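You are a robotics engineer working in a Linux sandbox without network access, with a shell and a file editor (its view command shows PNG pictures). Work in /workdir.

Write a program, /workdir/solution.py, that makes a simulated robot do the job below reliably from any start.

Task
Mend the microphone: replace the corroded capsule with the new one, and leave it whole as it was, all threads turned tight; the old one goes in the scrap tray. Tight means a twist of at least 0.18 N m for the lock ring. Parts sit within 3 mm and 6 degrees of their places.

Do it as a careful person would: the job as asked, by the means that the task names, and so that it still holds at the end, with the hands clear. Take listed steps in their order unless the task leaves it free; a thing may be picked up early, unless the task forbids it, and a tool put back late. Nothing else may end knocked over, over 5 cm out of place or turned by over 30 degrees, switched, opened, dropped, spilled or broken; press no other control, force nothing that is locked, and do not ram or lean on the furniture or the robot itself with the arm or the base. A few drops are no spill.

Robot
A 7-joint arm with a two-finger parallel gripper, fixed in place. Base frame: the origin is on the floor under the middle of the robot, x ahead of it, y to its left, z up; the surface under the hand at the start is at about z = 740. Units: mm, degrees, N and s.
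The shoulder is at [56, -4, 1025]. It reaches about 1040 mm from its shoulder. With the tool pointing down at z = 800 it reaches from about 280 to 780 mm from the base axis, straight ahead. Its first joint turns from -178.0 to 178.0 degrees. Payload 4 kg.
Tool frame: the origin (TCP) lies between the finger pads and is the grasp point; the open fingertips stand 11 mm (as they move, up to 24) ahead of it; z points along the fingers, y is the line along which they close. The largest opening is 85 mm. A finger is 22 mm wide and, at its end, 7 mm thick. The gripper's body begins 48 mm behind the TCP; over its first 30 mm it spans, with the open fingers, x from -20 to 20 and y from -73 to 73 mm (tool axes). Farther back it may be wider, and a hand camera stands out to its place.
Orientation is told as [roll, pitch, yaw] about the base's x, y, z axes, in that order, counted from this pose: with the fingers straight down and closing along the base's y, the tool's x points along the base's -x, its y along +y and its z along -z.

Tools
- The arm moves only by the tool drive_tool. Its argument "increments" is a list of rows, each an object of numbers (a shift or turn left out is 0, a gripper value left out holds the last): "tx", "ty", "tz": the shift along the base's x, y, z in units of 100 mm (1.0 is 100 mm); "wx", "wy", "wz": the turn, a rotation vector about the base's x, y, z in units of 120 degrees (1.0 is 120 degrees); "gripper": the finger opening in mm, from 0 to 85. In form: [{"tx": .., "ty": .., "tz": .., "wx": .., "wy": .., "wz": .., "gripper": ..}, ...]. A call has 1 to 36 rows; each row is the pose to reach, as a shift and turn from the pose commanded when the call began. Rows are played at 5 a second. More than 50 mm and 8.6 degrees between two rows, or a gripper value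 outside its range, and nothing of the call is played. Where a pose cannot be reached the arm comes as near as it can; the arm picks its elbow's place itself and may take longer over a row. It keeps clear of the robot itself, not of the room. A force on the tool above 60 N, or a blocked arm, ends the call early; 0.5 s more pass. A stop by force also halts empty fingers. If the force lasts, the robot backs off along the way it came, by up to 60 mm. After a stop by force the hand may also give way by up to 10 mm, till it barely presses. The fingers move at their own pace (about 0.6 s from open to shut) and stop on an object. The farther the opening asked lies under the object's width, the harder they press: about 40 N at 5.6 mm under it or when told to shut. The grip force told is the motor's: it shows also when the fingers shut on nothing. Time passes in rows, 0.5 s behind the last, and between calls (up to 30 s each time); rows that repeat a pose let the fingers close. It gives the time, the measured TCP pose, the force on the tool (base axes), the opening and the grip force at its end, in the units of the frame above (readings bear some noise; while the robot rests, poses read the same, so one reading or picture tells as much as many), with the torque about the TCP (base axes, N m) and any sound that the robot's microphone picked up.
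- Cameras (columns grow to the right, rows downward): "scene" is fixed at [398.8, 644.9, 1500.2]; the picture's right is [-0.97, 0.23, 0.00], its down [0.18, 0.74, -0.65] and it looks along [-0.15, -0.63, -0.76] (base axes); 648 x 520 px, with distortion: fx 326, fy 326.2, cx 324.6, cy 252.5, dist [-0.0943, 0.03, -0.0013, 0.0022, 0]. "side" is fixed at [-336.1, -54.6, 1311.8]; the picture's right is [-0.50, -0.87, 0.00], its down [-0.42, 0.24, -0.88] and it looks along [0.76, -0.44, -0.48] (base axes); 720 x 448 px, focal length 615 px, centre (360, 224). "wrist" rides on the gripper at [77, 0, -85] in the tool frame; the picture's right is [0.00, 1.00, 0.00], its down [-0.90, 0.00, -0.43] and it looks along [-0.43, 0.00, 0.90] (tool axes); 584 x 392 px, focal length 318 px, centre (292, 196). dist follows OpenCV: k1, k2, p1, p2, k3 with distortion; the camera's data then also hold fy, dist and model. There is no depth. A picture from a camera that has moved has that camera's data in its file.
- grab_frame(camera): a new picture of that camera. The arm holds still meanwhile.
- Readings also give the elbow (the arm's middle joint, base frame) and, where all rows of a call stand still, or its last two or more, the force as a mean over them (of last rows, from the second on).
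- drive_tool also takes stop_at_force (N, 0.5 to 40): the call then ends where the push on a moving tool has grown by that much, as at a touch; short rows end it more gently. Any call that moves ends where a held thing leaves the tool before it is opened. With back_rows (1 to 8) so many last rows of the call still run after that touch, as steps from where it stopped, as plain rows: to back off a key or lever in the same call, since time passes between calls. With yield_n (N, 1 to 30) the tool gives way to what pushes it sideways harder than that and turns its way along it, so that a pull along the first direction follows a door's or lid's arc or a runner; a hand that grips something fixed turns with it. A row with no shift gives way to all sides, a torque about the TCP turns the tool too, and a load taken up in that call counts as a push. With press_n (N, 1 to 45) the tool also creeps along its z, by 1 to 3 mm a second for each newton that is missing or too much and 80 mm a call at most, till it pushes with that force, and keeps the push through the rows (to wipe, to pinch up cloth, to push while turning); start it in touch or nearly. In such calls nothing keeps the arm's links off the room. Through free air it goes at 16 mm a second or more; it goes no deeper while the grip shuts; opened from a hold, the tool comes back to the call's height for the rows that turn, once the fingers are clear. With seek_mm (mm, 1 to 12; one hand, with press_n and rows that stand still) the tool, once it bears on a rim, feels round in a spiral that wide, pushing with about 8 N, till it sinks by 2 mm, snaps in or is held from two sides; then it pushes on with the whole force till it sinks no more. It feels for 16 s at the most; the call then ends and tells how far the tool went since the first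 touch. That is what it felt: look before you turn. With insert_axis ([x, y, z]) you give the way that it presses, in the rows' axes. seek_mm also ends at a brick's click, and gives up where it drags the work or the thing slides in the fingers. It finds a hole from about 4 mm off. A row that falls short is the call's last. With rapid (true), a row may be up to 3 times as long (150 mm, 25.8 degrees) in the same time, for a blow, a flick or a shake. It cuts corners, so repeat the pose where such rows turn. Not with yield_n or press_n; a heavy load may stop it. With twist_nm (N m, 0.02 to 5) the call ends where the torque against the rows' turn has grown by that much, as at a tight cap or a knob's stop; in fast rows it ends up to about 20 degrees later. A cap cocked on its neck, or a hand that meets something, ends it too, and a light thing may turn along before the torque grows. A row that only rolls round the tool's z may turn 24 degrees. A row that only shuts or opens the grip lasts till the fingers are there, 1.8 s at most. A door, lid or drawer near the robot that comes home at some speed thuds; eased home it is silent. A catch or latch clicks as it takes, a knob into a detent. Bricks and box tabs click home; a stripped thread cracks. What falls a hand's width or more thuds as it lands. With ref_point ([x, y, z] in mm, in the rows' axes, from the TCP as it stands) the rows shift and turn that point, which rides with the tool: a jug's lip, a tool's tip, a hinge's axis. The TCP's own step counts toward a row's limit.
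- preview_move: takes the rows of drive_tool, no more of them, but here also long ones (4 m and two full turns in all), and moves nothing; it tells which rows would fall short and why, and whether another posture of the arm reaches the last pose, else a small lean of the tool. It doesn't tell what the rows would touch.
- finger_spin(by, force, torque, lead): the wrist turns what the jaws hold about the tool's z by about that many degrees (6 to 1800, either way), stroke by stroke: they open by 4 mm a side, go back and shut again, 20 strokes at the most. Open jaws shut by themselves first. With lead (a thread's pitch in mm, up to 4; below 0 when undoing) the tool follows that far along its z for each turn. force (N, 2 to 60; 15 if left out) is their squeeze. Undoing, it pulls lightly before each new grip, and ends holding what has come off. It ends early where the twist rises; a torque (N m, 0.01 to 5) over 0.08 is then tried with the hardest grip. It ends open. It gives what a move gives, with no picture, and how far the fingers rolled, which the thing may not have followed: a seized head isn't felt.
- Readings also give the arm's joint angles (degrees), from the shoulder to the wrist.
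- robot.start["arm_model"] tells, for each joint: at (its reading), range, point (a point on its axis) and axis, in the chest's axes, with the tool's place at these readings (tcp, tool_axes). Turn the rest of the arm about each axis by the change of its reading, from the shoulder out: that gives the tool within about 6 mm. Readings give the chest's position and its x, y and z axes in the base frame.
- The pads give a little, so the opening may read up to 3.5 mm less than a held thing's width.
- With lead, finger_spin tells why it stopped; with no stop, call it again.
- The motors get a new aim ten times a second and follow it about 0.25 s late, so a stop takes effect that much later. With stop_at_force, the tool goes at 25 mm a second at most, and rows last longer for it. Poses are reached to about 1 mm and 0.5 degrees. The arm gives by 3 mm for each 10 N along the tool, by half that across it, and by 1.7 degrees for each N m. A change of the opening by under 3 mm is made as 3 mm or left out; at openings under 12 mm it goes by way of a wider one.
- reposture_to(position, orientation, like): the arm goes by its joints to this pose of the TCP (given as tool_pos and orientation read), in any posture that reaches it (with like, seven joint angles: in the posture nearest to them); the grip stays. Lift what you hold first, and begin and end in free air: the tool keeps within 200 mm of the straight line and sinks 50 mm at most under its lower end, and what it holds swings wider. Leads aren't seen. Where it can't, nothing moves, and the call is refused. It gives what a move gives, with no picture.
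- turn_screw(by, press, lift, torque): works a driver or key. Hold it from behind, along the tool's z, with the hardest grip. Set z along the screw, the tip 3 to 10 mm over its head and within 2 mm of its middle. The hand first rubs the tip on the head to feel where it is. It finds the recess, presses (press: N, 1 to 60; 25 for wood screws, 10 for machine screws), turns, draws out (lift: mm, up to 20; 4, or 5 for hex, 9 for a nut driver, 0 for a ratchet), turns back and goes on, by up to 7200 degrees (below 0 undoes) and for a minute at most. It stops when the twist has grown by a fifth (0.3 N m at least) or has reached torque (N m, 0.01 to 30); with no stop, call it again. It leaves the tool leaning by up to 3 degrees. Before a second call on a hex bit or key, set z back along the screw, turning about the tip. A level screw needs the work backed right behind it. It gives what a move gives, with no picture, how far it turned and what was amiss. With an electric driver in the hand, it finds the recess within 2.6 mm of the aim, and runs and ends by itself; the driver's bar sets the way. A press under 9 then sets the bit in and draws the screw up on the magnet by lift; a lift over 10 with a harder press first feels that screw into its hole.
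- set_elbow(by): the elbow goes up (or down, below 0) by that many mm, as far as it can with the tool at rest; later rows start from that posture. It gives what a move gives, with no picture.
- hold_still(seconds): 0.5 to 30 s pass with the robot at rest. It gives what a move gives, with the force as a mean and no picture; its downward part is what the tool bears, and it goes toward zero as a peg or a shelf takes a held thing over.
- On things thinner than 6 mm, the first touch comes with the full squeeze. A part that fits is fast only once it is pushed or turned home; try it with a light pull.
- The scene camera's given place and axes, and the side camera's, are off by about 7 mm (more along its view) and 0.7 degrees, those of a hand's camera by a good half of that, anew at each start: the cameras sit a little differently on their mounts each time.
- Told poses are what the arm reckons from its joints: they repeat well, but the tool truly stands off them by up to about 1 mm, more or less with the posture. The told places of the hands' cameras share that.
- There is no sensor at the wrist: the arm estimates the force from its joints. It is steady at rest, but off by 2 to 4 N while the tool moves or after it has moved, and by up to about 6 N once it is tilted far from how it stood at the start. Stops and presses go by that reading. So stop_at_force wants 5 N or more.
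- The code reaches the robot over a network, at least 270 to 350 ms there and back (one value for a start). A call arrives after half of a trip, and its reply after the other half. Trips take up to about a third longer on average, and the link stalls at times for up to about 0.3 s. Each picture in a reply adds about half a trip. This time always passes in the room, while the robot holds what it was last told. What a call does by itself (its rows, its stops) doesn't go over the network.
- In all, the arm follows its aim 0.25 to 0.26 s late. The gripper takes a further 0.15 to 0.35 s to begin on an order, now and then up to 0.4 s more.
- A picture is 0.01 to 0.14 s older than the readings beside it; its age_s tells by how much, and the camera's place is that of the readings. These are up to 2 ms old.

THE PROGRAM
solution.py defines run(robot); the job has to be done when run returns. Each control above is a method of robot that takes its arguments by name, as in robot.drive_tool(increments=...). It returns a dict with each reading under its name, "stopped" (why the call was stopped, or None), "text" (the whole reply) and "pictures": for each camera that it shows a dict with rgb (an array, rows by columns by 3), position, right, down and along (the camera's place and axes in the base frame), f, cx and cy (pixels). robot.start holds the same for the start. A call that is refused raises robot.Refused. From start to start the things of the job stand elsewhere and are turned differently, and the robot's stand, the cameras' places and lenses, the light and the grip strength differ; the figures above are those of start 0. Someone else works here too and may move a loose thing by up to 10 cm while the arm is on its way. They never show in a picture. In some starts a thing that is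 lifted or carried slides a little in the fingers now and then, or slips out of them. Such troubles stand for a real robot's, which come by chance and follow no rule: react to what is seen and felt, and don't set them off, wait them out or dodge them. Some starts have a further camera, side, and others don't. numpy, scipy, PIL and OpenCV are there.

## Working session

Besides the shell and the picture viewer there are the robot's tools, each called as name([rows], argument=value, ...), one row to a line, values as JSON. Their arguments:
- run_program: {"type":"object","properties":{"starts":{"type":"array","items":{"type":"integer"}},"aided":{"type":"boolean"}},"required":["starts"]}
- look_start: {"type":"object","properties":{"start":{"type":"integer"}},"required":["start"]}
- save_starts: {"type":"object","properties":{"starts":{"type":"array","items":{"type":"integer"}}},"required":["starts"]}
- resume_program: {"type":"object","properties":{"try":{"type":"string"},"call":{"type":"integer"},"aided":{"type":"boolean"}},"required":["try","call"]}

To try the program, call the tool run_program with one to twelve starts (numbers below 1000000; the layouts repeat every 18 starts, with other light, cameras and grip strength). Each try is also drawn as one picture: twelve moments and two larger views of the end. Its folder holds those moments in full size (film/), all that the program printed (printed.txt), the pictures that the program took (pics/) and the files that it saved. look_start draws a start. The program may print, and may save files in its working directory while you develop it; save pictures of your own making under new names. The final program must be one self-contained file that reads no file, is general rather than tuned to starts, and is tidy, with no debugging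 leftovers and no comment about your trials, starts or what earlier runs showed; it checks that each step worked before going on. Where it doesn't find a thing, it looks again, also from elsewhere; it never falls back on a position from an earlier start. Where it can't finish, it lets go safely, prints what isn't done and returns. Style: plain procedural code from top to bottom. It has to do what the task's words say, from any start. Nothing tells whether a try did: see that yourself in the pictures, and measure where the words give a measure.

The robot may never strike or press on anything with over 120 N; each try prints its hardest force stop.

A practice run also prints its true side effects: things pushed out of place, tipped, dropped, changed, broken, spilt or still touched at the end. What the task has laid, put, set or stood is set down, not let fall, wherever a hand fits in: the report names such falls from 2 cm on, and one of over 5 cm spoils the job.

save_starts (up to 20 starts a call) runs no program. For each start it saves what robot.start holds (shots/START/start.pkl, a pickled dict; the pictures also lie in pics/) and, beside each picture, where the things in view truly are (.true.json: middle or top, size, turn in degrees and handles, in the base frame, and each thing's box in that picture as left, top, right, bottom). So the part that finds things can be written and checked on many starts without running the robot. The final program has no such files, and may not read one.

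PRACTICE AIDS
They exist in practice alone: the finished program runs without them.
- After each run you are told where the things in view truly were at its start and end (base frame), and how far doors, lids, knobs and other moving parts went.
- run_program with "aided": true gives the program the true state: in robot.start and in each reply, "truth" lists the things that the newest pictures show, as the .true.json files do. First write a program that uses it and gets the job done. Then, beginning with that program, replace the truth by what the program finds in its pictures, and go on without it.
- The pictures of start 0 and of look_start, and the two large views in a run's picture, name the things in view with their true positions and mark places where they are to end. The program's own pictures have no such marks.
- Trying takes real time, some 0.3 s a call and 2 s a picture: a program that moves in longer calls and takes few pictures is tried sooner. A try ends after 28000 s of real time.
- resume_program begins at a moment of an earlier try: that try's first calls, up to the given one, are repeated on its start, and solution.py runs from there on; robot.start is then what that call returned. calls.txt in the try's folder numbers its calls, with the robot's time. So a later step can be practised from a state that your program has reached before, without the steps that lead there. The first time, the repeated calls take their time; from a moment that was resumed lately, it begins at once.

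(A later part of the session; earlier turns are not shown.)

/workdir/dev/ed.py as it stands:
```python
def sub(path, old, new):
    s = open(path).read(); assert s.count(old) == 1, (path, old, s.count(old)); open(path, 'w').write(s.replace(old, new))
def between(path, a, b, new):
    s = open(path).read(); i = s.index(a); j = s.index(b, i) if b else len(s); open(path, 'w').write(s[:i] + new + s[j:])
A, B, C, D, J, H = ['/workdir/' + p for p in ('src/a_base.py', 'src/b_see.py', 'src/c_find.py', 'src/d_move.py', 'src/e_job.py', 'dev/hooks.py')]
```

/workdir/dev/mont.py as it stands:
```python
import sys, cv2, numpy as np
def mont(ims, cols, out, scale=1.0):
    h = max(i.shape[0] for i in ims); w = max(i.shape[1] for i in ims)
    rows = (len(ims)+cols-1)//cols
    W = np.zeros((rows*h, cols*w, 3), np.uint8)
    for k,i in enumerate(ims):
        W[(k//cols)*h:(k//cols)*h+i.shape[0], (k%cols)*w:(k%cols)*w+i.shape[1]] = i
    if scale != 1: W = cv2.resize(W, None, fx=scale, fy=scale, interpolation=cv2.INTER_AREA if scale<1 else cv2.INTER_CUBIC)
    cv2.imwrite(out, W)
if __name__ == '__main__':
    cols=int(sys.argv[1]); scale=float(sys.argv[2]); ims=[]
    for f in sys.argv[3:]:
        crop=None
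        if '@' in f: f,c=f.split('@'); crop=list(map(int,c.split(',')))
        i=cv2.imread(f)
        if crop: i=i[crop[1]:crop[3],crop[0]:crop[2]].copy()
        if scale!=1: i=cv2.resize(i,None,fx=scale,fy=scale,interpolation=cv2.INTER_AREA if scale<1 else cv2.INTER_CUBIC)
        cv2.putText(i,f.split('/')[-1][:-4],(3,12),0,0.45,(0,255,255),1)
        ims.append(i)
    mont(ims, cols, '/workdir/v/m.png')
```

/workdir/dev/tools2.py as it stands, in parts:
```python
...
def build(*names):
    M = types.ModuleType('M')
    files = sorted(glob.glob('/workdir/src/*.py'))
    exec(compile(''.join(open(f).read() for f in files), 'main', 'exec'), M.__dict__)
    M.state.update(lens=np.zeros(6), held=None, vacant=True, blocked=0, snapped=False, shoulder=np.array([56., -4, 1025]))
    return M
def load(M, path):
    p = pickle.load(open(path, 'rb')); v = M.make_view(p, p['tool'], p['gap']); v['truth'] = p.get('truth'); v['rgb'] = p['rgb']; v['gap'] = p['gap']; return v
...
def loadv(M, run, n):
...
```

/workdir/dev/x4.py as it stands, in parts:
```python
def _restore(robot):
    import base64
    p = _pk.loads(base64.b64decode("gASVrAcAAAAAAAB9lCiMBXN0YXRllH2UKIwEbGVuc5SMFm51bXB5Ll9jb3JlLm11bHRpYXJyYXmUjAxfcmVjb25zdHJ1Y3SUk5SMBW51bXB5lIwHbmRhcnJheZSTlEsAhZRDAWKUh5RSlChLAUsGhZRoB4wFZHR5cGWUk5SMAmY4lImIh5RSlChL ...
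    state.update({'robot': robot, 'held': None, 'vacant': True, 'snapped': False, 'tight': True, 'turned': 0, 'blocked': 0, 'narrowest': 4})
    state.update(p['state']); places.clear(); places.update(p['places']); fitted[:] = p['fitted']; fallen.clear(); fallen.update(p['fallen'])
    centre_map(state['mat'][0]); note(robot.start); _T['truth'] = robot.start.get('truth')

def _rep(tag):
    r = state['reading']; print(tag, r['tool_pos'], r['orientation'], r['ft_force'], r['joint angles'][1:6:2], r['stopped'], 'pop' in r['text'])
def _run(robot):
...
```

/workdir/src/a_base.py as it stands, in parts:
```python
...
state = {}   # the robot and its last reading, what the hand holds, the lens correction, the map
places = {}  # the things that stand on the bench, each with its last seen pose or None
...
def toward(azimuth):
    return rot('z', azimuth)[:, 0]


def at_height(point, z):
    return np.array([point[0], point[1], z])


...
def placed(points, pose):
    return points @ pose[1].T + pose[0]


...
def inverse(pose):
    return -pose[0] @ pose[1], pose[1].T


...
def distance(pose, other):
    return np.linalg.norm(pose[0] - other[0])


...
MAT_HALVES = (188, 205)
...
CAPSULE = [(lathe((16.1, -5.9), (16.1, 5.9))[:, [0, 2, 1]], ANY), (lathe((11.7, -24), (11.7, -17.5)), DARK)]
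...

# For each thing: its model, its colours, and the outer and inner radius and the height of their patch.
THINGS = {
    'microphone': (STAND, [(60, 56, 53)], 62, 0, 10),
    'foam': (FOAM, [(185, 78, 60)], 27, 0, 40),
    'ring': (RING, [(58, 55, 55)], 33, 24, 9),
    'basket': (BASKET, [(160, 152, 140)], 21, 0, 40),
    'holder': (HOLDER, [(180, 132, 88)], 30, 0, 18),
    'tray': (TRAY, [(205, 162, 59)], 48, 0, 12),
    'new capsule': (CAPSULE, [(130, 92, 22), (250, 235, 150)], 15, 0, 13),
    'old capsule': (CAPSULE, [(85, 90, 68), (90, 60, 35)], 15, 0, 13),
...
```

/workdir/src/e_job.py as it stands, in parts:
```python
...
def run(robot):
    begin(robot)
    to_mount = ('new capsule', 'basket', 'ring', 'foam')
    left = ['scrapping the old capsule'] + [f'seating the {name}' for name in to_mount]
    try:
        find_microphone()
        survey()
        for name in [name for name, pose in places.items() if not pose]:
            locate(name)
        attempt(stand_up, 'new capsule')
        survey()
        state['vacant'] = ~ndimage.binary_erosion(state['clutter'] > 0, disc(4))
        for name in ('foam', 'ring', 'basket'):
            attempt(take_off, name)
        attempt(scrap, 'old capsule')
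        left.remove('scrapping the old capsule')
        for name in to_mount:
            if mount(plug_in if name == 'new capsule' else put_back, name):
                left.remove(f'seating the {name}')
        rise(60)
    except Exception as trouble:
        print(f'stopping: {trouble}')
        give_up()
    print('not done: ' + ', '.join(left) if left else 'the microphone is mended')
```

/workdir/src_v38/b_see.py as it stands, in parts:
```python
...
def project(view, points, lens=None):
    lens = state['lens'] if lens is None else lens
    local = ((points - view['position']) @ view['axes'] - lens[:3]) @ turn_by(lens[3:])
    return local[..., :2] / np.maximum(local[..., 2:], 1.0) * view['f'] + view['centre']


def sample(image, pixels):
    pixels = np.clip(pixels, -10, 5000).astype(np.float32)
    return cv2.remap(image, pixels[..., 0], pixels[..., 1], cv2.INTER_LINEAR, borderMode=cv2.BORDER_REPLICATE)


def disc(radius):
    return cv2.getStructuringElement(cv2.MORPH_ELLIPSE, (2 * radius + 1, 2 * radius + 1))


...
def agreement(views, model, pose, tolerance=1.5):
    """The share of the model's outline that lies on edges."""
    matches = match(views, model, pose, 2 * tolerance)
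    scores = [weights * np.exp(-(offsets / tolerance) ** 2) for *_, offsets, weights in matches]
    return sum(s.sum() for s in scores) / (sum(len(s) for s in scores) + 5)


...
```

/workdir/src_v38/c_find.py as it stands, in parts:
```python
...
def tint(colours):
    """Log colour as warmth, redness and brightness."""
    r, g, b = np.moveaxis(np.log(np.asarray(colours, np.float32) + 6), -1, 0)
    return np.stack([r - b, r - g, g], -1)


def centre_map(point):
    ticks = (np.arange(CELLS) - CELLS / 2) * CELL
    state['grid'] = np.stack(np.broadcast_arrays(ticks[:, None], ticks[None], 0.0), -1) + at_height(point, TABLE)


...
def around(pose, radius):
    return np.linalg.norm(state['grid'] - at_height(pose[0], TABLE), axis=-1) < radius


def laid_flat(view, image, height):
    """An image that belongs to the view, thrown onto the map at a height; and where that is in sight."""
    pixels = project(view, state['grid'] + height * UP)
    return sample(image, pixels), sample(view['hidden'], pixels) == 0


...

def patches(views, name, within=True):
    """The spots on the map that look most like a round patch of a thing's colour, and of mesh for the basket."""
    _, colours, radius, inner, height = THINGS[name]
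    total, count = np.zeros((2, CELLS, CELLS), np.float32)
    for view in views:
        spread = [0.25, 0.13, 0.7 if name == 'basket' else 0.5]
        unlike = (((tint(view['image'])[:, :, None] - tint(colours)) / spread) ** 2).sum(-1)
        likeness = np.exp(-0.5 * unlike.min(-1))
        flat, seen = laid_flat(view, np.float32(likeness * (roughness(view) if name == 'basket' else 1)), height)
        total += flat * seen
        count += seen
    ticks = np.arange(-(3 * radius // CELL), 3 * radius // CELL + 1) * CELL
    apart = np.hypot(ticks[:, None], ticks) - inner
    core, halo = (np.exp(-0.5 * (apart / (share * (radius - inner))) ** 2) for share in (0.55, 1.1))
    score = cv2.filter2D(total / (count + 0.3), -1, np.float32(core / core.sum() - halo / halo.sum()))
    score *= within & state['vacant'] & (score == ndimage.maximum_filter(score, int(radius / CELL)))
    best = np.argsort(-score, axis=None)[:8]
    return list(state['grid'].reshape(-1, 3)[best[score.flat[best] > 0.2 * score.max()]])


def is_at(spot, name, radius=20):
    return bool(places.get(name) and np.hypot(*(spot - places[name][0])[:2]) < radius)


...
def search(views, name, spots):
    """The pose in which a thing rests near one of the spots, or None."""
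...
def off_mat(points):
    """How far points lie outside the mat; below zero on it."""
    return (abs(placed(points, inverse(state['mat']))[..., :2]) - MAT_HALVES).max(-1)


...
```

View /workdir/v/m.png

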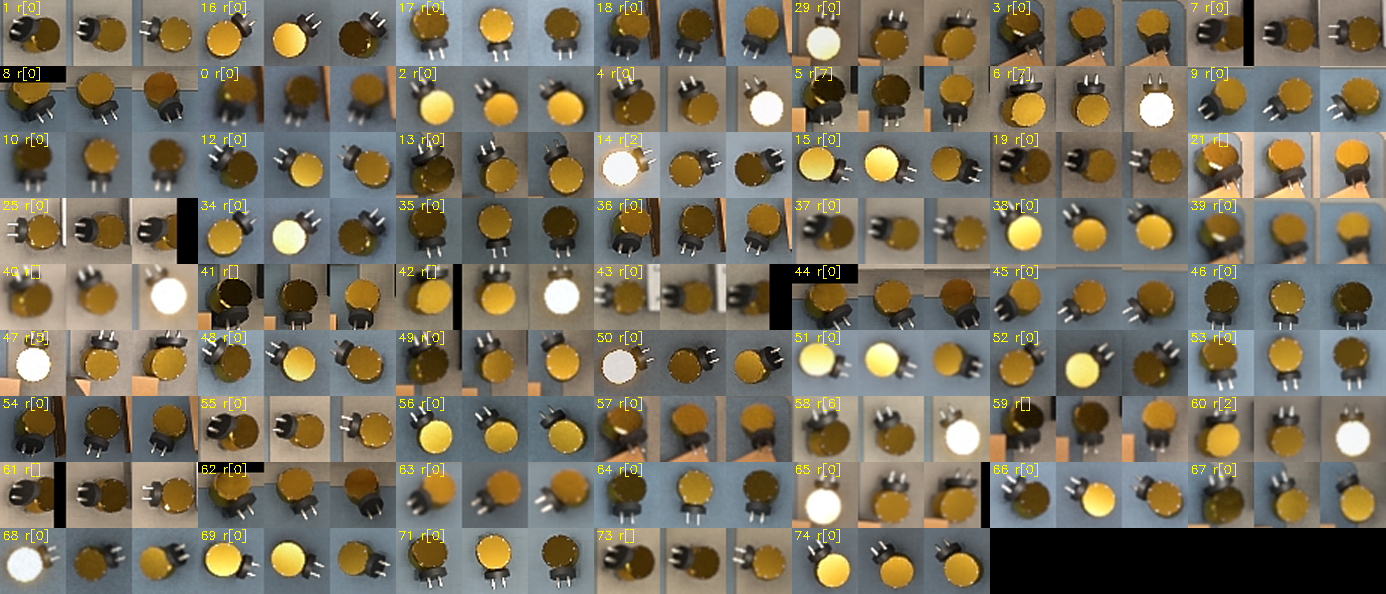

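```bash
cd /workdir/dev && cat > t41.py <<'EOF'
from tools2 import *
from scipy import ndimage
M=build()
data=pickle.load(open('surv.pkl','rb'))
rows=[]
for run,ns,T in data:
    vs=[loadv(M,run,n) for n in ns]
    sp=M.search(vs,'new capsule',[M.at_height(T,740)+d for d in ([0,0,0],[8,0,0],[-8,0,0],[0,8,0],[0,-8,0])])
    q=M.agreement(vs,M.CAPSULE,sp) if sp else 0
    cols=[]
    for v in vs:
        u=M.project(v,(sp[0]+[0,0,6])[None])[0].round().astype(int)
        if 2<u[0]<581 and 2<u[1]<389: cols.append(np.median(v['image'][u[1]-2:u[1]+3,u[0]-2:u[0]+3].reshape(-1,3),0))
    rows.append((run,ns,sp,q,cols))
pickle.dump(rows,open('surv2.pkl','wb'))
print(np.sort([r[3] for r in rows]).round(2))
C=np.array([c for r in rows for c in r[4]]); t=M.tint(C); o=np.argsort(t[:,2])
for k in o[::5]: print(C[k].round(), t[k].round(2))
EOF
python t41.py
```

```text
[0.55 0.6  0.6  0.64 0.65 0.66 0.66 0.66 0.66 0.66 0.67 0.68 0.68 0.69
 0.69 0.69 0.69 0.7  0.7  0.71 0.71 0.71 0.71 0.71 0.71 0.71 0.71 0.72
 0.72 0.72 0.72 0.72 0.73 0.74 0.74 0.74 0.74 0.74 0.74 0.74 0.74 0.75
 0.75 0.76 0.76 0.76 0.76 0.76 0.76 0.76 0.77 0.77 0.77 0.77 0.78 0.78
 0.78 0.78 0.79 0.79 0.81]
[32. 22.  2.] [1.55 0.31 3.33]
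[64. 40.  4.] [1.94 0.42 3.84]
[65. 44.  6.] [1.77 0.34 3.92]
[67. 50.  8.] [1.69 0.26 4.03]
[76. 53.  8.] [1.76 0.33 4.08]
[94. 55.  7.] [2.06 0.49 4.11]
[81. 57. 10.] [1.67 0.33 4.14]
[86. 60. 12.] [1.61 0.32 4.2 ]
[101.  67.  12.] [1.76 0.38 4.29]
[94. 70. 16.] [1.54 0.28 4.33]
[105.  75.  17.] [1.56 0.32 4.39]
[114.  79.  15.] [1.73 0.34 4.44]
[115.  85.  18.] [1.61 0.29 4.51]
[125.  88.  20.] [1.63 0.34 4.54]
[134.  89.  18.] [1.76 0.38 4.56]
[133.  93.  22.] [1.6  0.34 4.59]
[138.  97.  21.] [1.67 0.34 4.63]
[148. 101.  21.] [1.74 0.37 4.67]
[148. 103.  20.] [1.76 0.34 4.69]
[159. 106.  22.] [1.78 0.39 4.72]
[152. 108.  24.] [1.66 0.33 4.74]
[160. 110.  23.] [1.74 0.36 4.75]
[159. 114.  29.] [1.56 0.32 4.79]
[166. 116.  24.] [1.76 0.35 4.8 ]
[167. 123.  29.] [1.59 0.29 4.86]
[186. 129.  29.] [1.69 0.35 4.91]
[184. 137.  37.] [1.49 0.28 4.96]
[194. 148.  41.] [1.45 0.26 5.04]
[208. 152.  39.] [1.56 0.3  5.06]
[216. 162.  41.] [1.56 0.28 5.13]
[227. 170.  47.] [1.47 0.28 5.17]
[231. 194.  76.] [1.06 0.17 5.3 ]
[254. 217.  86.] [1.04 0.15 5.41]
[255. 238. 100.] [0.9  0.07 5.5 ]
[251. 248. 154.] [0.47 0.01 5.54]
[255. 255. 255.] [0.   0.   5.56]
[255. 255. 255.] [-0.   -0.    5.56]
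```

```bash
cd /workdir/dev; cat > t42.py <<'EOF'
from tools2 import *
from scipy import ndimage
M=build()
rows=pickle.load(open('surv2.pkl','rb'))
def score(views,colours,spread,radius=15,height=13):
    total, count = np.zeros((2, 400, 400), np.float32)
    for view in views:
        unlike = (((M.tint(view['image'])[:, :, None] - M.tint(colours)) / spread) ** 2).sum(-1)
        flat, seen = M.laid_flat(view, np.float32(np.exp(-0.5 * unlike.min(-1))), height)
        total += flat * seen; count += seen
    ticks = np.arange(-(3 * radius // 2.5), 3 * radius // 2.5 + 1) * 2.5
    apart = np.hypot(ticks[:, None], ticks)
    core, halo = (np.exp(-0.5 * (apart / (share * radius)) ** 2) for share in (0.55, 1.1))
    return cv2.filter2D(total / (count + 0.3), -1, np.float32(core / core.sum() - halo / halo.sum()))
S=[0.25,0.13,0.5]
V={'cur':([(130, 92, 22), (250, 235, 150)],S),'old':([(130,92,22)],S),
   'two':([(70,48,7),(160,112,24)],S),'three':([(65,44,6),(130,90,19),(215,160,42)],S),
   'three+white':([(65,44,6),(130,90,19),(215,160,42),(255,255,250)],S),
   'three+bright':([(65,44,6),(130,90,19),(215,160,42),(254,228,92)],S)}
res={k:[] for k in V}
for run,ns,sp,q,cols in rows:
    vs=[loadv(M,run,n) for n in ns]
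    back=M.placed(M.state['grid'],M.inverse(M.state['mat']))[...,0]
    within=(M.off_mat(M.state['grid'])<160)&(back<188+30)
    near=M.around(sp,8)
    for k,(c,s) in V.items():
        sc=score(vs,c,s); pk=sc*(within&(sc==ndimage.maximum_filter(sc,6)))
        t=(pk*near).max(); others=pk[~M.around(sp,20)]
        res[k].append(((others>t).sum(), t/others.max()))
for k,r in res.items():
    r=np.array(r); print(k,'ranks',np.sort(r[:,0])[-10:].astype(int),'ratio',np.sort(r[:,1])[:8].round(2), [rows[i][0][9:] for i in np.argsort(r[:,1])[:5]])
EOF
python t42.py
```

```text
cur ranks [  6   7   7   8   9  12  13  15  35 119] ratio [0.   0.42 0.42 0.5  0.62 0.78 0.78 0.8 ] ['42', '21', '73', '41', '59']
old ranks [0 0 0 0 0 0 0 0 0 2] ratio [0.79 1.02 1.1  1.11 1.16 1.18 1.23 1.32] ['51', '16', '60', '15', '2']
two ranks [0 0 0 0 0 0 0 3 3 4] ratio [0.56 0.73 0.85 1.14 1.15 1.24 1.24 1.29] ['51', '60', '69', '56', '42']
three ranks [0 0 0 0 0 0 0 0 1 4] ratio [0.76 0.89 1.19 1.29 1.32 1.36 1.36 1.37] ['51', '15', '69', '52', '16']
three+white ranks [ 6  6  7  8  9 11 17 20 27 48] ratio [0.2  0.28 0.38 0.45 0.47 0.52 0.55 0.64] ['51', '15', '69', '21', '37']
three+bright ranks [0 0 0 0 0 0 0 0 0 0] ratio [1.24 1.29 1.31 1.32 1.35 1.37 1.37 1.38] ['51', '14', '65', '21', '58']
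```

```bash
cd /workdir && for f in runs/0{25,27,28,29,30,31,38}_start*/log.txt; do if grep -q "search new capsule None" $f; then echo == $f; grep -n -B1 "search new capsule" $f | grep -v "^--\|reposture" | cut -c1-170 | head -16; fi; done | head -90
```

```text
== runs/025_start10/log.txt
10-  search tray <[ 425.  -535.1  740. ] yaw 0.0 tilt 0.0> [0.7, 0.7, 0.7] 
11:  search new capsule <[ 165.3 -453.2  749. ] yaw -4.0 tilt 83.0> [0.66, 0.65, 0.62, 0.32, 0.31] T [165.0, -444.0, 750.0] y-5.0 t100
86-  > locate new capsule True #99 t237
87:    search new capsule None [0.3, 0.29, 0.29, 0.29, 0.28] T [190.0, -353.0, 750.0] y-176.0 t100
88-    fit (v28, v29) moved [0. 0. 0.] turn [ 0.  0. -0.] q 0.00
89:    search new capsule <[ 190.7 -361.7  749. ] yaw 3.4 tilt 82.2> [0.73, 0.73, 0.72, 0.71, 0.7] T [190.0, -353.0, 750.0] y-176.0 t100
90:    search new capsule <[ 191.4 -361.   749. ] yaw 4.5 tilt 80.8> [0.67, 0.66, 0.65, 0.59, 0.59] T [190.0, -353.0, 750.0] y-176.0 t100
103-  > locate new capsule True #120 t291
104:    search new capsule <[ 114.6 -417.3  749. ] yaw 79.6 tilt 77.9> [0.72, 0.72, 0.72, 0.7, 0.7] T [106.0, -416.0, 750.0] y-100.0 t100
137-    !! MOVED foam #145 [ 247. -549.  876.] -> T [246.0, -549.0, 862.0] y-174.0 t0 tool <[ 121.3 -525.9  945.6] yaw 6.7 tilt 0.3>
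138:    search new capsule <[ 118.5 -524.6  782. ] yaw 134.7 tilt 0.3> [0.79, 0.79, 0.79, 0.79, 0.79] T [119.0, -525.0, 773.0] y133.0 t0
218-    > locate new capsule False #223 t626
219:      search new capsule <[ 118.7 -524.7  782. ] yaw 134.8 tilt 0.3> [0.81, 0.81, 0.81, 0.81, 0.81] T [119.0, -525.0, 773.0] y133.0 t0
== runs/025_start19/log.txt
10-  search tray <[ 572.5 -255.4  740. ] yaw 44.9 tilt 0.0> [0.71, 0.7, 0.38] 
11:  search new capsule <[ 268.7 -496.   749. ] yaw -58.4 tilt 79.6> [0.77, 0.77, 0.77, 0.36, 0.36] T [275.0, -491.0, 750.0] y-58.0 t100
35-  > locate new capsule True #49 t113
36:    search new capsule None [0.33, 0.29, 0.27, 0.24, 0.23] T [442.0, -492.0, 750.0] y121.0 t100
37-    fit (v19, v20) moved [ 1.1 -1.1  0. ] turn [-0.   0.  -0.1] q 0.01
38:    search new capsule <[ 450.1 -487.6  749. ] yaw 120.5 tilt 75.9> [0.79, 0.79, 0.79, 0.78, 0.77] T [442.0, -492.0, 750.0] y121.0 t100
39:    search new capsule <[ 450.  -488.3  749. ] yaw 120.7 tilt 77.8> [0.79, 0.78, 0.78, 0.78, 0.78] T [442.0, -492.0, 750.0] y121.0 t100
52-  > locate new capsule True #73 t181
53:    search new capsule <[ 418.3 -433.4  749. ] yaw -57.8 tilt 78.3> [0.77, 0.77, 0.77, 0.77, 0.75] T [425.0, -428.0, 750.0] y-58.0 t100
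84-  > locate new capsule False #95 t232
85:    search new capsule <[ 327.  -477.2  782. ] yaw 109.3 tilt 0.1> [0.81, 0.81, 0.81, 0.81, 0.81] T [326.0, -476.0, 773.0] y-70.0 t0
== runs/025_start21/log.txt
10-  search tray <[ 374.2 -634.6  740. ] yaw 179.9 tilt 0.0> [0.65, 0.65, 0.65, 0.43, 0.43] 
11:  search new capsule <[  49.3 -693.1  749. ] yaw 12.5 tilt 70.5> [0.77, 0.77, 0.77, 0.38, 0.37] T [48.0, -685.0, 753.0] y13.0 t107
33-  > locate new capsule True #48 t114
34:    search new capsule None [0.29, 0.29, 0.28, 0.27, 0.27] T [153.0, -598.0, 750.0] y-99.0 t100
35-    fit (v19, v20) moved [-0.  0.  0.] turn [ 0. -0. -0.] q 0.00
36:    search new capsule <[ 144.7 -597.1  749. ] yaw -100.0 tilt 78.0> [0.68, 0.68, 0.66, 0.66, 0.59] T [153.0, -598.0, 750.0] y-99.0 t100
37:    search new capsule <[ 144.5 -596.8  749. ] yaw -99.5 tilt 77.2> [0.78, 0.78, 0.78, 0.77, 0.77] T [153.0, -598.0, 750.0] y-99.0 t100
50-  > locate new capsule True #69 t163
51:    search new capsule <[ 164.3 -656.3  749. ] yaw -110.9 tilt 77.9> [0.75, 0.75, 0.71, 0.71, 0.61] T [173.0, -659.0, 750.0] y-111.0 t100
72-  > locate new capsule True #93 t212
73:    search new capsule None [0.43, 0.39, 0.36, 0.36, 0.36] T [169.0, -642.0, 755.0] y-5.0 t79
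74-    fit (v31, v32) moved [ 2.7 -0.6  0. ] turn [ 0.1 -0.  -0. ] q 0.16
75:    search new capsule None [0.47, 0.44, 0.43, 0.42, 0.39] T [169.0, -642.0, 755.0] y-5.0 t79
79-      fit (v33, v34, v35) moved [-0.3  0.1  0. ] turn [ 0.   0.  -0.2] q 0.68
80:      search new capsule None [0.4, 0.4, 0.39, 0.38, 0.37] T [169.0, -642.0, 755.0] y-5.0 t79
84-      fit (v36, v37, v38) moved [ 0.6 -0.5  0. ] turn [ 0.   0.  -0.3] q 0.62
== runs/027_start12/log.txt
10-  search tray <[ 273.9 -634.4  740. ] yaw 179.9 tilt 0.0> [0.66, 0.66, 0.66] 
11:  search new capsule <[  70.2 -663.6  749. ] yaw -119.6 tilt 79.6> [0.72, 0.72, 0.72, 0.35, 0.34] T [78.0, -668.0, 750.0] y-119.0 t100
35-  > locate new capsule True #52 t117
36:    search new capsule None [0.39, 0.38, 0.37, 0.36, 0.33] T [71.0, -643.0, 750.0] y-130.0 t100
37-    fit (v20, v21) moved [3.7 7.9 0. ] turn [ 45.   -6.4 -15.4] q 0.24
38:    search new capsule <[  63.8 -638.   748.3] yaw -128.2 tilt 78.2> [0.73, 0.7, 0.64, 0.63, 0.59] T [71.0, -643.0, 750.0] y-130.0 t100
39:    search new capsule <[  63.9 -637.9  749. ] yaw -131.4 tilt 77.2> [0.76, 0.76, 0.76, 0.71, 0.71] T [71.0, -643.0, 750.0] y-130.0 t100
70-  > locate new capsule False #79 t183
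71:    search new capsule <[ -32.1 -626.1  782. ] yaw 79.9 tilt 0.2> [0.83, 0.83, 0.83, 0.83, 0.83] T [-32.0, -626.0, 773.0] y-99.0 t0
== runs/027_start14/log.txt
10-  search tray <[ 324.1 -584.   740. ] yaw -0.4 tilt 0.0> [0.63, 0.63, 0.63, 0.63, 0.63] 
11:  search new capsule <[ 190.3 -444.   749. ] yaw 113.1 tilt 75.9> [0.77, 0.77, 0.77, 0.37, 0.36] T [183.0, -447.0, 750.0] y112.0 t100
214-    > locate new capsule True #199 t526
215:      search new capsule None [0.34, 0.32, 0.31, 0.31, 0.31] T [-23.0, -609.0, 750.0] y-137.0 t100
216-      fit (v44, v45) moved [-5.   1.1  0. ] turn [-0. -0. 42.] q 0.07
217:      search new capsule <[ -29.4 -603.1  749. ] yaw -136.7 tilt 76.4> [0.7, 0.7, 0.7, 0.69, 0.69] T [-23.0, -609.0, 750.0] y-137.0 t100
218:      search new capsule <[ -29.5 -602.8  749. ] yaw -138.1 tilt 77.2> [0.68, 0.68, 0.67, 0.66, 0.56] T [-23.0, -609.0, 750.0] y-137.0 t100
237-    > locate new capsule True #228 t600
238:      search new capsule <[ 111.  -387.4  749. ] yaw 68.8 tilt 77.5> [0.78, 0.78, 0.78, 0.78, 0.78] T [104.0, -384.0, 750.0] y70.0 t100
275-    > locate new capsule False #257 t674
276:      search new capsule <[  20.2 -575.5  782. ] yaw 118.5 tilt 0.2> [0.85, 0.85, 0.85, 0.85, 0.85] T [21.0, -575.0, 773.0] y-63.0 t0
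== runs/027_start19/log.txt
10-  search tray <[ 572.7 -255.2  740. ] yaw 44.9 tilt 0.0> [0.72, 0.72, 0.37] 
11:  search new capsule <[ 268.8 -495.8  749. ] yaw -58.6 tilt 79.3> [0.77, 0.77, 0.77, 0.4, 0.37] T [275.0, -491.0, 750.0] y-58.0 t100
33-  > locate new capsule True #50 t116
34:    search new capsule None [0.38, 0.37, 0.37, 0.37, 0.36] T [342.0, -517.0, 755.0] y-35.0 t76
35-    fit (v19, v20) moved [-0.3  0.9  0. ] turn [ 0.  -0.  -0.3] q 0.02
36:    search new capsule None [0.46, 0.45, 0.38, 0.38, 0.37] T [342.0, -517.0, 755.0] y-35.0 t76
40-      fit (v21, v22, v23) moved [-0.4 -0.2  0. ] turn [0. 0. 0.] q 0.72
41:      search new capsule <[ 350.  -513.1  757.1] yaw 150.3 tilt 74.9> [0.79, 0.71, 0.58, 0.56, 0.55] T [342.0, -517.0, 755.0] y-35.0 t76
42:    search new capsule None [0.54, 0.54, 0.47, 0.46, 0.46] T [342.0, -517.0, 755.0] y-35.0 t76
51-  > locate new capsule True #73 t179
52:    search new capsule <[ 348.5 -512.4  751.8] yaw 129.6 tilt 85.9> [0.71, 0.7, 0.67, 0.61, 0.6] T [342.0, -517.0, 753.0] y-47.0 t84
66-  > locate new capsule True #92 t229
67:    search new capsule <[ 463.3 -421.   749. ] yaw -43.4 tilt 77.9> [0.79, 0.79, 0.79, 0.77, 0.76] T [469.0, -414.0, 750.0] y136.0 t100
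68-    fit (v29, v30) moved [0.  0.1 0. ] turn [ 0.1 -0.1 -0. ] q 0.76
69:    search new capsule <[ 463.3 -421.   749. ] yaw -43.5 tilt 77.8> [0.79, 0.79, 0.79, 0.76, 0.76] T [469.0, -414.0, 750.0] y136.0 t100
70:    search new capsule <[ 463.2 -421.   749. ] yaw -43.1 tilt 77.4> [0.78, 0.77, 0.76, 0.76, 0.64] T [469.0, -414.0, 750.0] y136.0 t100
== runs/027_start34/log.txt
10-  search tray <[ 274.7 -584.3  740. ] yaw 179.8 tilt 0.0> [0.66, 0.66, 0.66] 
11:  search new capsule <[ 180.4 -589.3  749. ] yaw 127.4 tilt 75.1> [0.69, 0.68, 0.68, 0.4, 0.39] T [174.0, -595.0, 750.0] y129.0 t100
48-  > locate new capsule True #69 t157
49:    search new capsule None [0.32, 0.32, 0.3, 0.3, 0.3] T [73.0, -536.0, 750.0] y-143.0 t100
50-    fit (v23, v24) moved [0.1 0.4 0. ] turn [-0. -0.  0.] q 0.00
51:    search new capsule <[  67.8 -528.6  749. ] yaw -143.6 tilt 80.3> [0.78, 0.76, 0.76, 0.76, 0.65] T [73.0, -536.0, 750.0] y-143.0 t100
52:    search new capsule <[  68.4 -529.   749. ] yaw -143.7 tilt 76.5> [0.72, 0.72, 0.66, 0.65, 0.6] T [73.0, -536.0, 750.0] y-143.0 t100
```

```bash
cd /workdir/dev && cat > t43.py <<'EOF'
from tools2 import *
from scipy import ndimage
import re, os
M=build()
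sets=[]
for f in sorted(glob.glob('/workdir/runs/0[234][0-9]_start*/log.txt')):
    run=f.split('/')[-2]
    if run[:3]<'025': continue
    seen=set()
    for m in re.finditer(r'search new capsule (None|<).* T \[(.*?)\] y(.*?) t(\d+)\n(?:.*search.*\n)* *fit \(v(\d+), v(\d+)(?:, v(\d+))?\)', open(f).read()):
        T=np.array([float(x) for x in m.group(2).split(',')]); ns=tuple(int(x) for x in m.groups()[4:] if x)
        if T[2]<760 and ns not in seen and len(ns)==2: seen.add(ns); sets.append((run,ns,T,float(m.group(3))))
    for m in re.finditer(r'> locate new capsule.*\n *fit \(v(\d+), v(\d+)\).*\n.*T \[(.*?)\] y(.*?) t(\d+)', open(f).read()):
        T=np.array([float(x) for x in m.group(3).split(',')]); ns=(int(m.group(1)),int(m.group(2)))
        if T[2]<760: sets.append((run,ns,T,float(m.group(4))))
print(len(sets))
exec(open('t42.py').read().split("def score")[1].join(["def score",""]).split("res={")[0])
res={k:[] for k in V}; used=[]; ims=[]
for run,ns,T,yaw in sets:
    vs=[loadv(M,run,n) for n in ns]
    c=T-9*M.toward(yaw+90)
    us=[M.project(v,c[None])[0] for v in vs]
    if not any(10<u[0]<574 and 10<u[1]<382 and M.sample(v['hidden'],u[None,None])[0,0]==0 for u,v in zip(us,vs)): continue
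    used.append((run,ns))
    back=M.placed(M.state['grid'],M.inverse(M.state['mat']))[...,0]
    within=M.around((vs[0]['tool'][0],),150)&(back<188+30)
    near=M.around((c,),10)
    for k,(cc,s) in V.items():
        sc=score(vs,cc,s); pk=sc*(within&(sc==ndimage.maximum_filter(sc,6)))
        t=(pk*near).max(); others=pk[~M.around((c,),20)]
        res[k].append(((others>t).sum(), t/max(others.max(),1e-6)))
    if res['three+bright'][-1][1]<1.1:
        row=[]
        for v,u in zip(vs,us):
            im=cv2.copyMakeBorder(v['rgb'][:,:,::-1],400,400,400,400,cv2.BORDER_CONSTANT)
            u=np.clip(u,-300,800).astype(int); row.append(im[u[1]+350:u[1]+450,u[0]+350:u[0]+450])
        im=np.hstack(row).copy(); cv2.putText(im,f"{run} {ns[0]} r{res['three+bright'][-1][0]}",(2,11),0,0.4,(0,255,255),1); ims.append(im)
print(len(used))
for k,r in res.items():
    r=np.array(r); print(k,'ranks',np.sort(r[:,0])[-10:].astype(int),'ratio',np.sort(r[:,1])[:8].round(2), [used[i] for i in np.argsort(r[:,1])[:3]])
if ims: mont(ims,6,'/workdir/v/m.png')
EOF
python t43.py
```

```text
157
156
cur ranks [18 18 19 21 21 22 22 22 23 23] ratio [ 0.  0. -0. -0. -0.  0.  0.  0.] [('025_start10', (28, 29)), ('025_start10', (30, 31)), ('025_start10', (33, 34))]
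old ranks [14 14 14 15 16 16 16 16 17 19] ratio [ 0.  0. -0. -0.  0.  0.  0.  0.] [('025_start10', (28, 29)), ('025_start10', (30, 31)), ('025_start10', (33, 34))]
two ranks [14 14 14 14 15 15 16 16 16 17] ratio [-0.  0. -0. -0. -0. -0. -0. -0.] [('025_start10', (28, 29)), ('025_start10', (30, 31)), ('025_start10', (33, 34))]
three ranks [15 15 15 15 15 15 16 16 17 18] ratio [0. 0. 0. 0. 0. 0. 0. 0.] [('025_start10', (28, 29)), ('025_start10', (30, 31)), ('025_start10', (33, 34))]
three+white ranks [18 18 19 20 20 22 22 22 23 24] ratio [-0. -0. -0. -0. -0. -0. -0. -0.] [('025_start10', (28, 29)), ('025_start10', (30, 31)), ('025_start10', (33, 34))]
three+bright ranks [16 16 17 17 19 19 22 22 22 24] ratio [-0. -0. -0.  0. -0. -0. -0. -0.] [('025_start10', (28, 29)), ('025_start10', (30, 31)), ('025_start10', (33, 34))]
```

View /workdir/v/m.png

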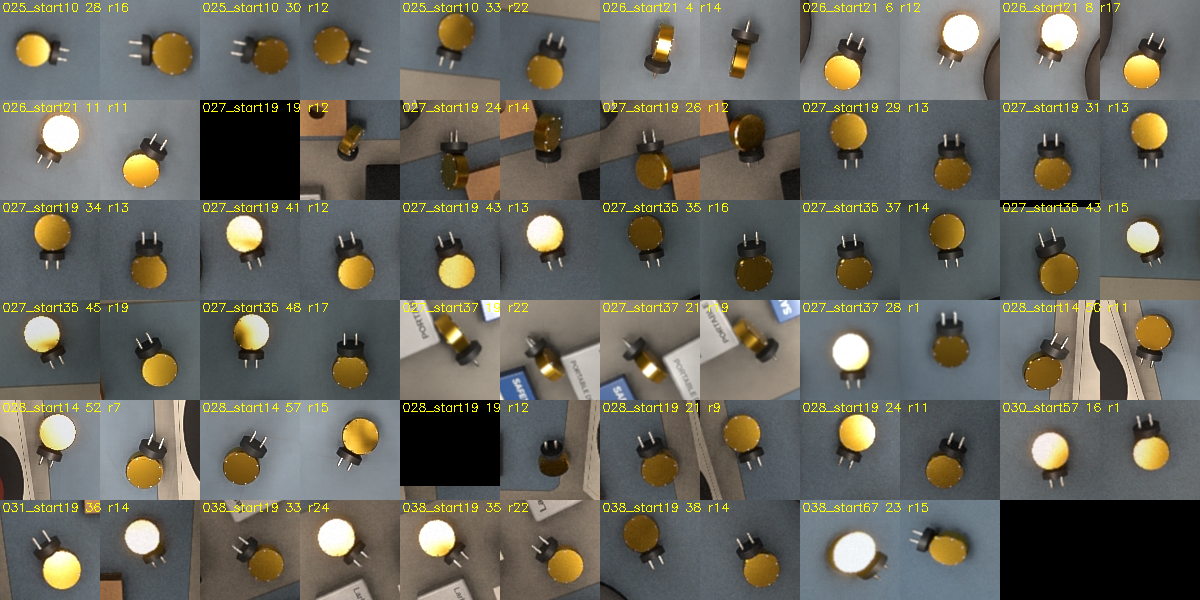

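```bash
cd /workdir/dev && sed -i 's/c=T-9\*M.toward(yaw+90)/c=T/; s/near=M.around((c,),10)/near=M.around((c,),16)/; s/M.around((c,),20)\]/M.around((c,),24)]/' t43.py && python t43.py
```

```text
157
156
cur ranks [ 2  2  2  6 12 13 15 15 18 18] ratio [-0.   -0.    0.   -0.   -0.   -0.    0.02  0.26] [('026_start21', (6, 7)), ('027_start34', (23, 24)), ('027_start19', (19, 20))]
old ranks [ 2  3  4  7 10 13 13 13 15 16] ratio [-0.    0.    0.    0.   -0.   -0.    0.    0.09] [('026_start21', (6, 7)), ('026_start21', (8, 9)), ('027_start34', (23, 24))]
two ranks [ 6  8  9  9 10 12 13 14 14 15] ratio [0. 0. 0. 0. 0. 0. 0. 0.] [('026_start21', (6, 7)), ('026_start21', (8, 9)), ('025_start21', (24, 25))]
three ranks [ 7  9  9 10 11 12 14 15 15 15] ratio [ 0. -0. -0.  0.  0. -0. -0.  0.] [('026_start21', (6, 7)), ('025_start21', (24, 25)), ('027_start19', (43, 44))]
three+white ranks [ 4  5 10 13 14 14 15 15 17 17] ratio [-0.    0.   -0.   -0.    0.14  0.17  0.18  0.55] [('025_start21', (31, 32)), ('027_start19', (19, 20)), ('028_start19', (19, 20))]
three+bright ranks [ 1  1  9 12 12 12 13 15 15 21] ratio [-0. -0. -0. -0.  0.  0. -0. -0.] [('025_start21', (24, 25)), ('027_start19', (19, 20)), ('027_start34', (23, 24))]
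```

View /workdir/v/m.png

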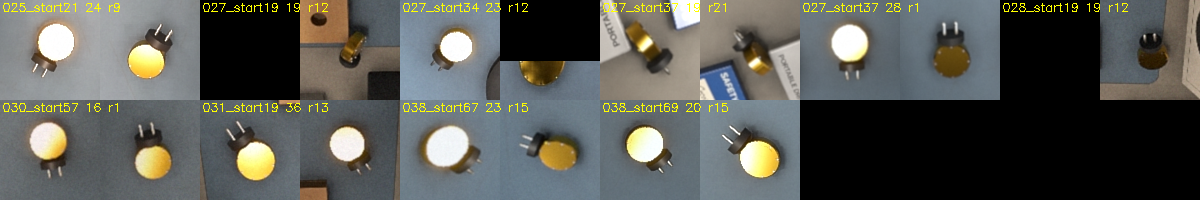

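```bash
cd /workdir/dev && cat > p91.py <<'EOF'
from ed import *
sub(A, """# For each thing: its model, its colours, and the outer and inner radius and the height of their patch.
""", """# Polished gold goes from dark to bright with the view, and may mirror a lamp.
GOLD, GLARE = [(65, 44, 6), (130, 90, 19), (215, 160, 42), (254, 228, 92)], [(255, 245, 140), (255, 255, 250)]

# For each thing: its model, its colours, and the outer and inner radius and the height of their patch.
""")
sub(A, "(CAPSULE, [(130, 92, 22), (250, 235, 150)], 15, 0, 13)", "(CAPSULE, GOLD, 15, 0, 13)")
sub(C, '''def patches(views, name, within=True):
    """The spots on the map that look most like a round patch of a thing's colour, and of mesh for the basket."""
    _, colours, radius, inner, height = THINGS[name]
''', '''def patches_of(views, name, colours, within):
    """The spots on the map that look most like a round patch of these colours, and of mesh for the basket."""
    radius, inner, height = THINGS[name][2:]
''')
sub(C, '''def is_at(spot, name, radius=20):
''', '''def patches(views, name, within=True):
    spots = patches_of(views, name, THINGS[name][1], within)
    return spots + patches_of(views, name, GLARE, within)[:3] if name == 'new capsule' else spots


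def is_at(spot, name, radius=20):
''')
sub(J, """            centre_map(state['mat'][0])
            return
""", """            centre_map(state['mat'][0])
            state['vacant'] = placed(state['grid'], inverse(state['mat']))[..., 0] < MAT_HALVES[0] + 30
            return
""")
sub(J, "state['vacant'] = ~ndimage.binary_erosion(state['clutter'] > 0, disc(4))", "state['vacant'] &= ~ndimage.binary_erosion(state['clutter'] > 0, disc(4))")
EOF
python p91.py && cat > t44.py <<'EOF'
exec(open('t43.py').read().split("exec(open")[0])
import time
def prep():
    M.state['vacant']=M.placed(M.state['grid'],M.inverse(M.state['mat']))[...,0]<188+30
bad=0
for run,ns,T,yaw in sets:
    vs=[loadv(M,run,n) for n in ns]; prep()
    if np.hypot(*(vs[0]['tool'][0]-T)[:2])>135: continue
    sp=M.patches(vs,'new capsule',M.around((vs[0]['tool'][0],),150))
    d=[np.hypot(*(x-T)[:2]) for x in sp]; r=[k for k,x in enumerate(d) if x<16]
    if not r or r[0]>0: print(run,ns,len(sp),r,round(min(d)))
rows=pickle.load(open('surv2.pkl','rb')); gaps=[]
for run,ns,sp,q,cols in rows:
    vs=[loadv(M,run,n) for n in ns]; prep(); M.places['new capsule']=None
    spots=M.patches(vs,'new capsule',M.off_mat(M.state['grid'])<160)
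    t0=time.time(); p=M.search(vs,'new capsule',spots)
    others=[s for s in spots if np.hypot(*(s-sp[0])[:2])>30]
    f=M.search(vs,'new capsule',others)
    back=M.placed(sp[0],M.inverse(M.state['mat']))[0]; gaps.append(back)
    if not p or M.distance(p,sp)>3 or f and M.distance(f,sp)>10: print(run,'true',round(q,2),'found',p and round(M.distance(p,sp)),'false',f and (f[0].round(),round(M.agreement(vs,M.CAPSULE,f),2)))
print('back max',max(gaps))
EOF
python t44.py
```

```text
157
025_start21 (24, 25) 6 [3] 8
027_start34 (23, 24) 8 [5] 7
027_start37 (19, 20) 6 [] 17
027_start37 (28, 29) 7 [1, 4] 8
030_start57 (16, 17) 5 [1, 3] 9
031_start19 (36, 37) 4 [3] 7
038_start69 (20, 21) 4 [3] 6
022_start1 true 0.76 found 0 false (array([ 160., -473.,  749.]), np.float64(0.52))
022_start16 true 0.66 found 0 false (array([-214., -446.,  749.]), np.float64(0.48))
022_start29 true 0.77 found 0 false (array([ 229., -401.,  749.]), np.float64(0.51))
022_start3 true 0.77 found 0 false (array([ -74., -401.,  749.]), np.float64(0.5))
022_start7 true 0.72 found 0 false (array([ 266., -366.,  749.]), np.float64(0.52))
022_start8 true 0.74 found 0 false (array([-123., -453.,  749.]), np.float64(0.5))
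023_start0 true 0.68 found 0 false (array([ -72., -397.,  749.]), np.float64(0.54))
023_start2 true 0.72 found 0 false (array([-171., -490.,  749.]), np.float64(0.48))
023_start5 true 0.76 found 0 false (array([ 124., -437.,  749.]), np.float64(0.51))
023_start6 true 0.79 found 0 false (array([ 294., -539.,  749.]), np.float64(0.49))
025_start12 true 0.71 found 0 false (array([-172., -497.,  749.]), np.float64(0.55))
025_start13 true 0.68 found 0 false (array([  90., -335.,  749.]), np.float64(0.51))
025_start15 true 0.73 found 0 false (array([ -73., -349.,  749.]), np.float64(0.5))
025_start19 true 0.77 found 0 false (array([ 160., -473.,  749.]), np.float64(0.56))
027_start34 true 0.69 found 0 false (array([-171., -448.,  749.]), np.float64(0.48))
027_start35 true 0.76 found 0 false (array([-122., -597.,  749.]), np.float64(0.51))
027_start36 true 0.79 found 0 false (array([ -73., -391.,  749.]), np.float64(0.49))
027_start37 true 0.71 found 0 false (array([ 159., -473.,  749.]), np.float64(0.55))
029_start43 true 0.67 found 0 false (array([ 265., -364.,  749.]), np.float64(0.51))
029_start44 true 0.74 found 0 false (array([-123., -450.,  749.]), np.float64(0.51))
029_start45 true 0.7 found 0 false (array([ -23., -445.,  749.]), np.float64(0.5))
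029_start46 true 0.65 found 0 false (array([ -20., -396.,  749.]), np.float64(0.49))
029_start48 true 0.74 found 0 false (array([-174., -497.,  749.]), np.float64(0.51))
029_start49 true 0.64 found 0 false (array([ 160., -401.,  749.]), np.float64(0.51))
030_start50 true 0.81 found 0 false (array([-122., -441.,  749.]), np.float64(0.51))
030_start51 true 0.74 found 0 false (array([ -71., -448.,  749.]), np.float64(0.49))
030_start52 true 0.66 found 0 false (array([-172., -447.,  749.]), np.float64(0.54))
030_start53 true 0.74 found 0 false (array([-120., -597.,  749.]), np.float64(0.51))
030_start54 true 0.78 found 0 false (array([ -72., -390.,  749.]), np.float64(0.49))
030_start55 true 0.71 found 0 false (array([ 161., -473.,  749.]), np.float64(0.51))
030_start56 true 0.69 found 0 false (array([-171., -492.,  749.]), np.float64(0.5))
030_start57 true 0.74 found 0 false (array([ -72., -496.,  749.]), np.float64(0.5))
030_start59 true 0.6 found 0 false (array([ 125., -440.,  749.]), np.float64(0.5))
030_start60 true 0.6 found 0 false (array([ 302., -543.,  749.]), np.float64(0.49))
030_start61 true 0.69 found 0 false (array([ 264., -368.,  749.]), np.float64(0.49))
031_start62 true 0.78 found 0 false (array([-123., -547.,  749.]), np.float64(0.51))
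031_start64 true 0.71 found 0 false (array([ -21., -396.,  749.]), np.float64(0.53))
031_start65 true 0.71 found 0 false (array([ 229., -400.,  749.]), np.float64(0.52))
031_start66 true 0.7 found 0 false (array([-171., -497.,  749.]), np.float64(0.48))
038_start67 true 0.66 found 0 false (array([  90., -334.,  749.]), np.float64(0.52))
038_start68 true 0.76 found 0 false (array([-123., -352.,  749.]), np.float64(0.51))
038_start69 true 0.69 found 0 false (array([ -72., -447.,  749.]), np.float64(0.52))
041_start71 true 0.76 found 0 false (array([-121., -591.,  749.]), np.float64(0.49))
041_start73 true 0.71 found 0 false (array([ 160., -473.,  749.]), np.float64(0.51))
back max 182.371264694366
```

```bash
cd /workdir/dev && python - <<'EOF'
s=open('t42.py').read()
a=s.index("V={"); b=s.index("res={")
s=s[:a]+'''G=[(65,44,6),(130,90,19),(215,160,42)]
V={'three+bright':(G+[(254,228,92)],S),'110':(G+[(255,235,110)],S),'120':(G+[(255,240,120)],S),'92+120':(G+[(254,215,80),(255,240,120)],S),'130':(G+[(255,242,130)],S)}
'''+s[b:]
open('t42.py','w').write(s)
s=open('t43.py').read()
s=s.replace("    c=T\n","    c=T\n    if np.hypot(*(vs[0]['tool'][0]-T)[:2])>135: continue\n")
open('t43.py','w').write(s)
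EOF
python t42.py; python t43.py
```

```text
three+bright ranks [0 0 0 0 0 0 0 0 0 0] ratio [1.24 1.29 1.31 1.32 1.35 1.37 1.37 1.38] ['51', '14', '65', '21', '58']
110 ranks [0 0 0 0 0 0 0 0 0 0] ratio [1.26 1.27 1.32 1.35 1.37 1.38 1.39 1.46] ['58', '65', '4', '40', '50']
120 ranks [0 0 0 0 0 0 0 0 0 0] ratio [1.19 1.23 1.26 1.28 1.35 1.36 1.38 1.41] ['58', '65', '4', '40', '59']
92+120 ranks [0 0 0 0 0 0 0 0 0 0] ratio [1.02 1.02 1.16 1.23 1.26 1.26 1.28 1.29] ['40', '58', '65', '4', '21']
130 ranks [0 0 0 0 0 0 0 0 0 0] ratio [1.08 1.11 1.14 1.16 1.18 1.31 1.33 1.35] ['58', '21', '40', '65', '4']
157
153
three+bright ranks [ 0  0  0  1  1  9 12 13 15 21] ratio [ 0.   -0.   -0.   -0.   -0.    0.89  0.98  1.22] [('025_start21', (24, 25)), ('027_start34', (23, 24)), ('031_start19', (36, 37))]
110 ranks [ 0  0  0  0  0  0  0  1 12 15] ratio [ 0.   -0.    0.91  1.05  1.17  1.18  1.23  1.24] [('027_start34', (23, 24)), ('038_start69', (20, 21)), ('025_start21', (31, 32))]
120 ranks [ 0  0  0  0  0  0  1  1  2 14] ratio [-0.    0.78  0.79  0.94  1.07  1.14  1.16  1.17] [('027_start34', (23, 24)), ('025_start21', (31, 32)), ('025_start21', (24, 25))]
92+120 ranks [ 0  0  0  0  0  1  1  2 12 14] ratio [0.   0.   0.83 0.88 0.99 1.03 1.04 1.05] [('027_start34', (23, 24)), ('038_start69', (20, 21)), ('027_start37', (28, 29))]
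130 ranks [ 0  0  0  0  1  1  1  1  2 15] ratio [-0.    0.57  0.61  0.75  0.87  0.96  1.03  1.14] [('027_start34', (23, 24)), ('025_start21', (24, 25)), ('025_start21', (31, 32))]
```

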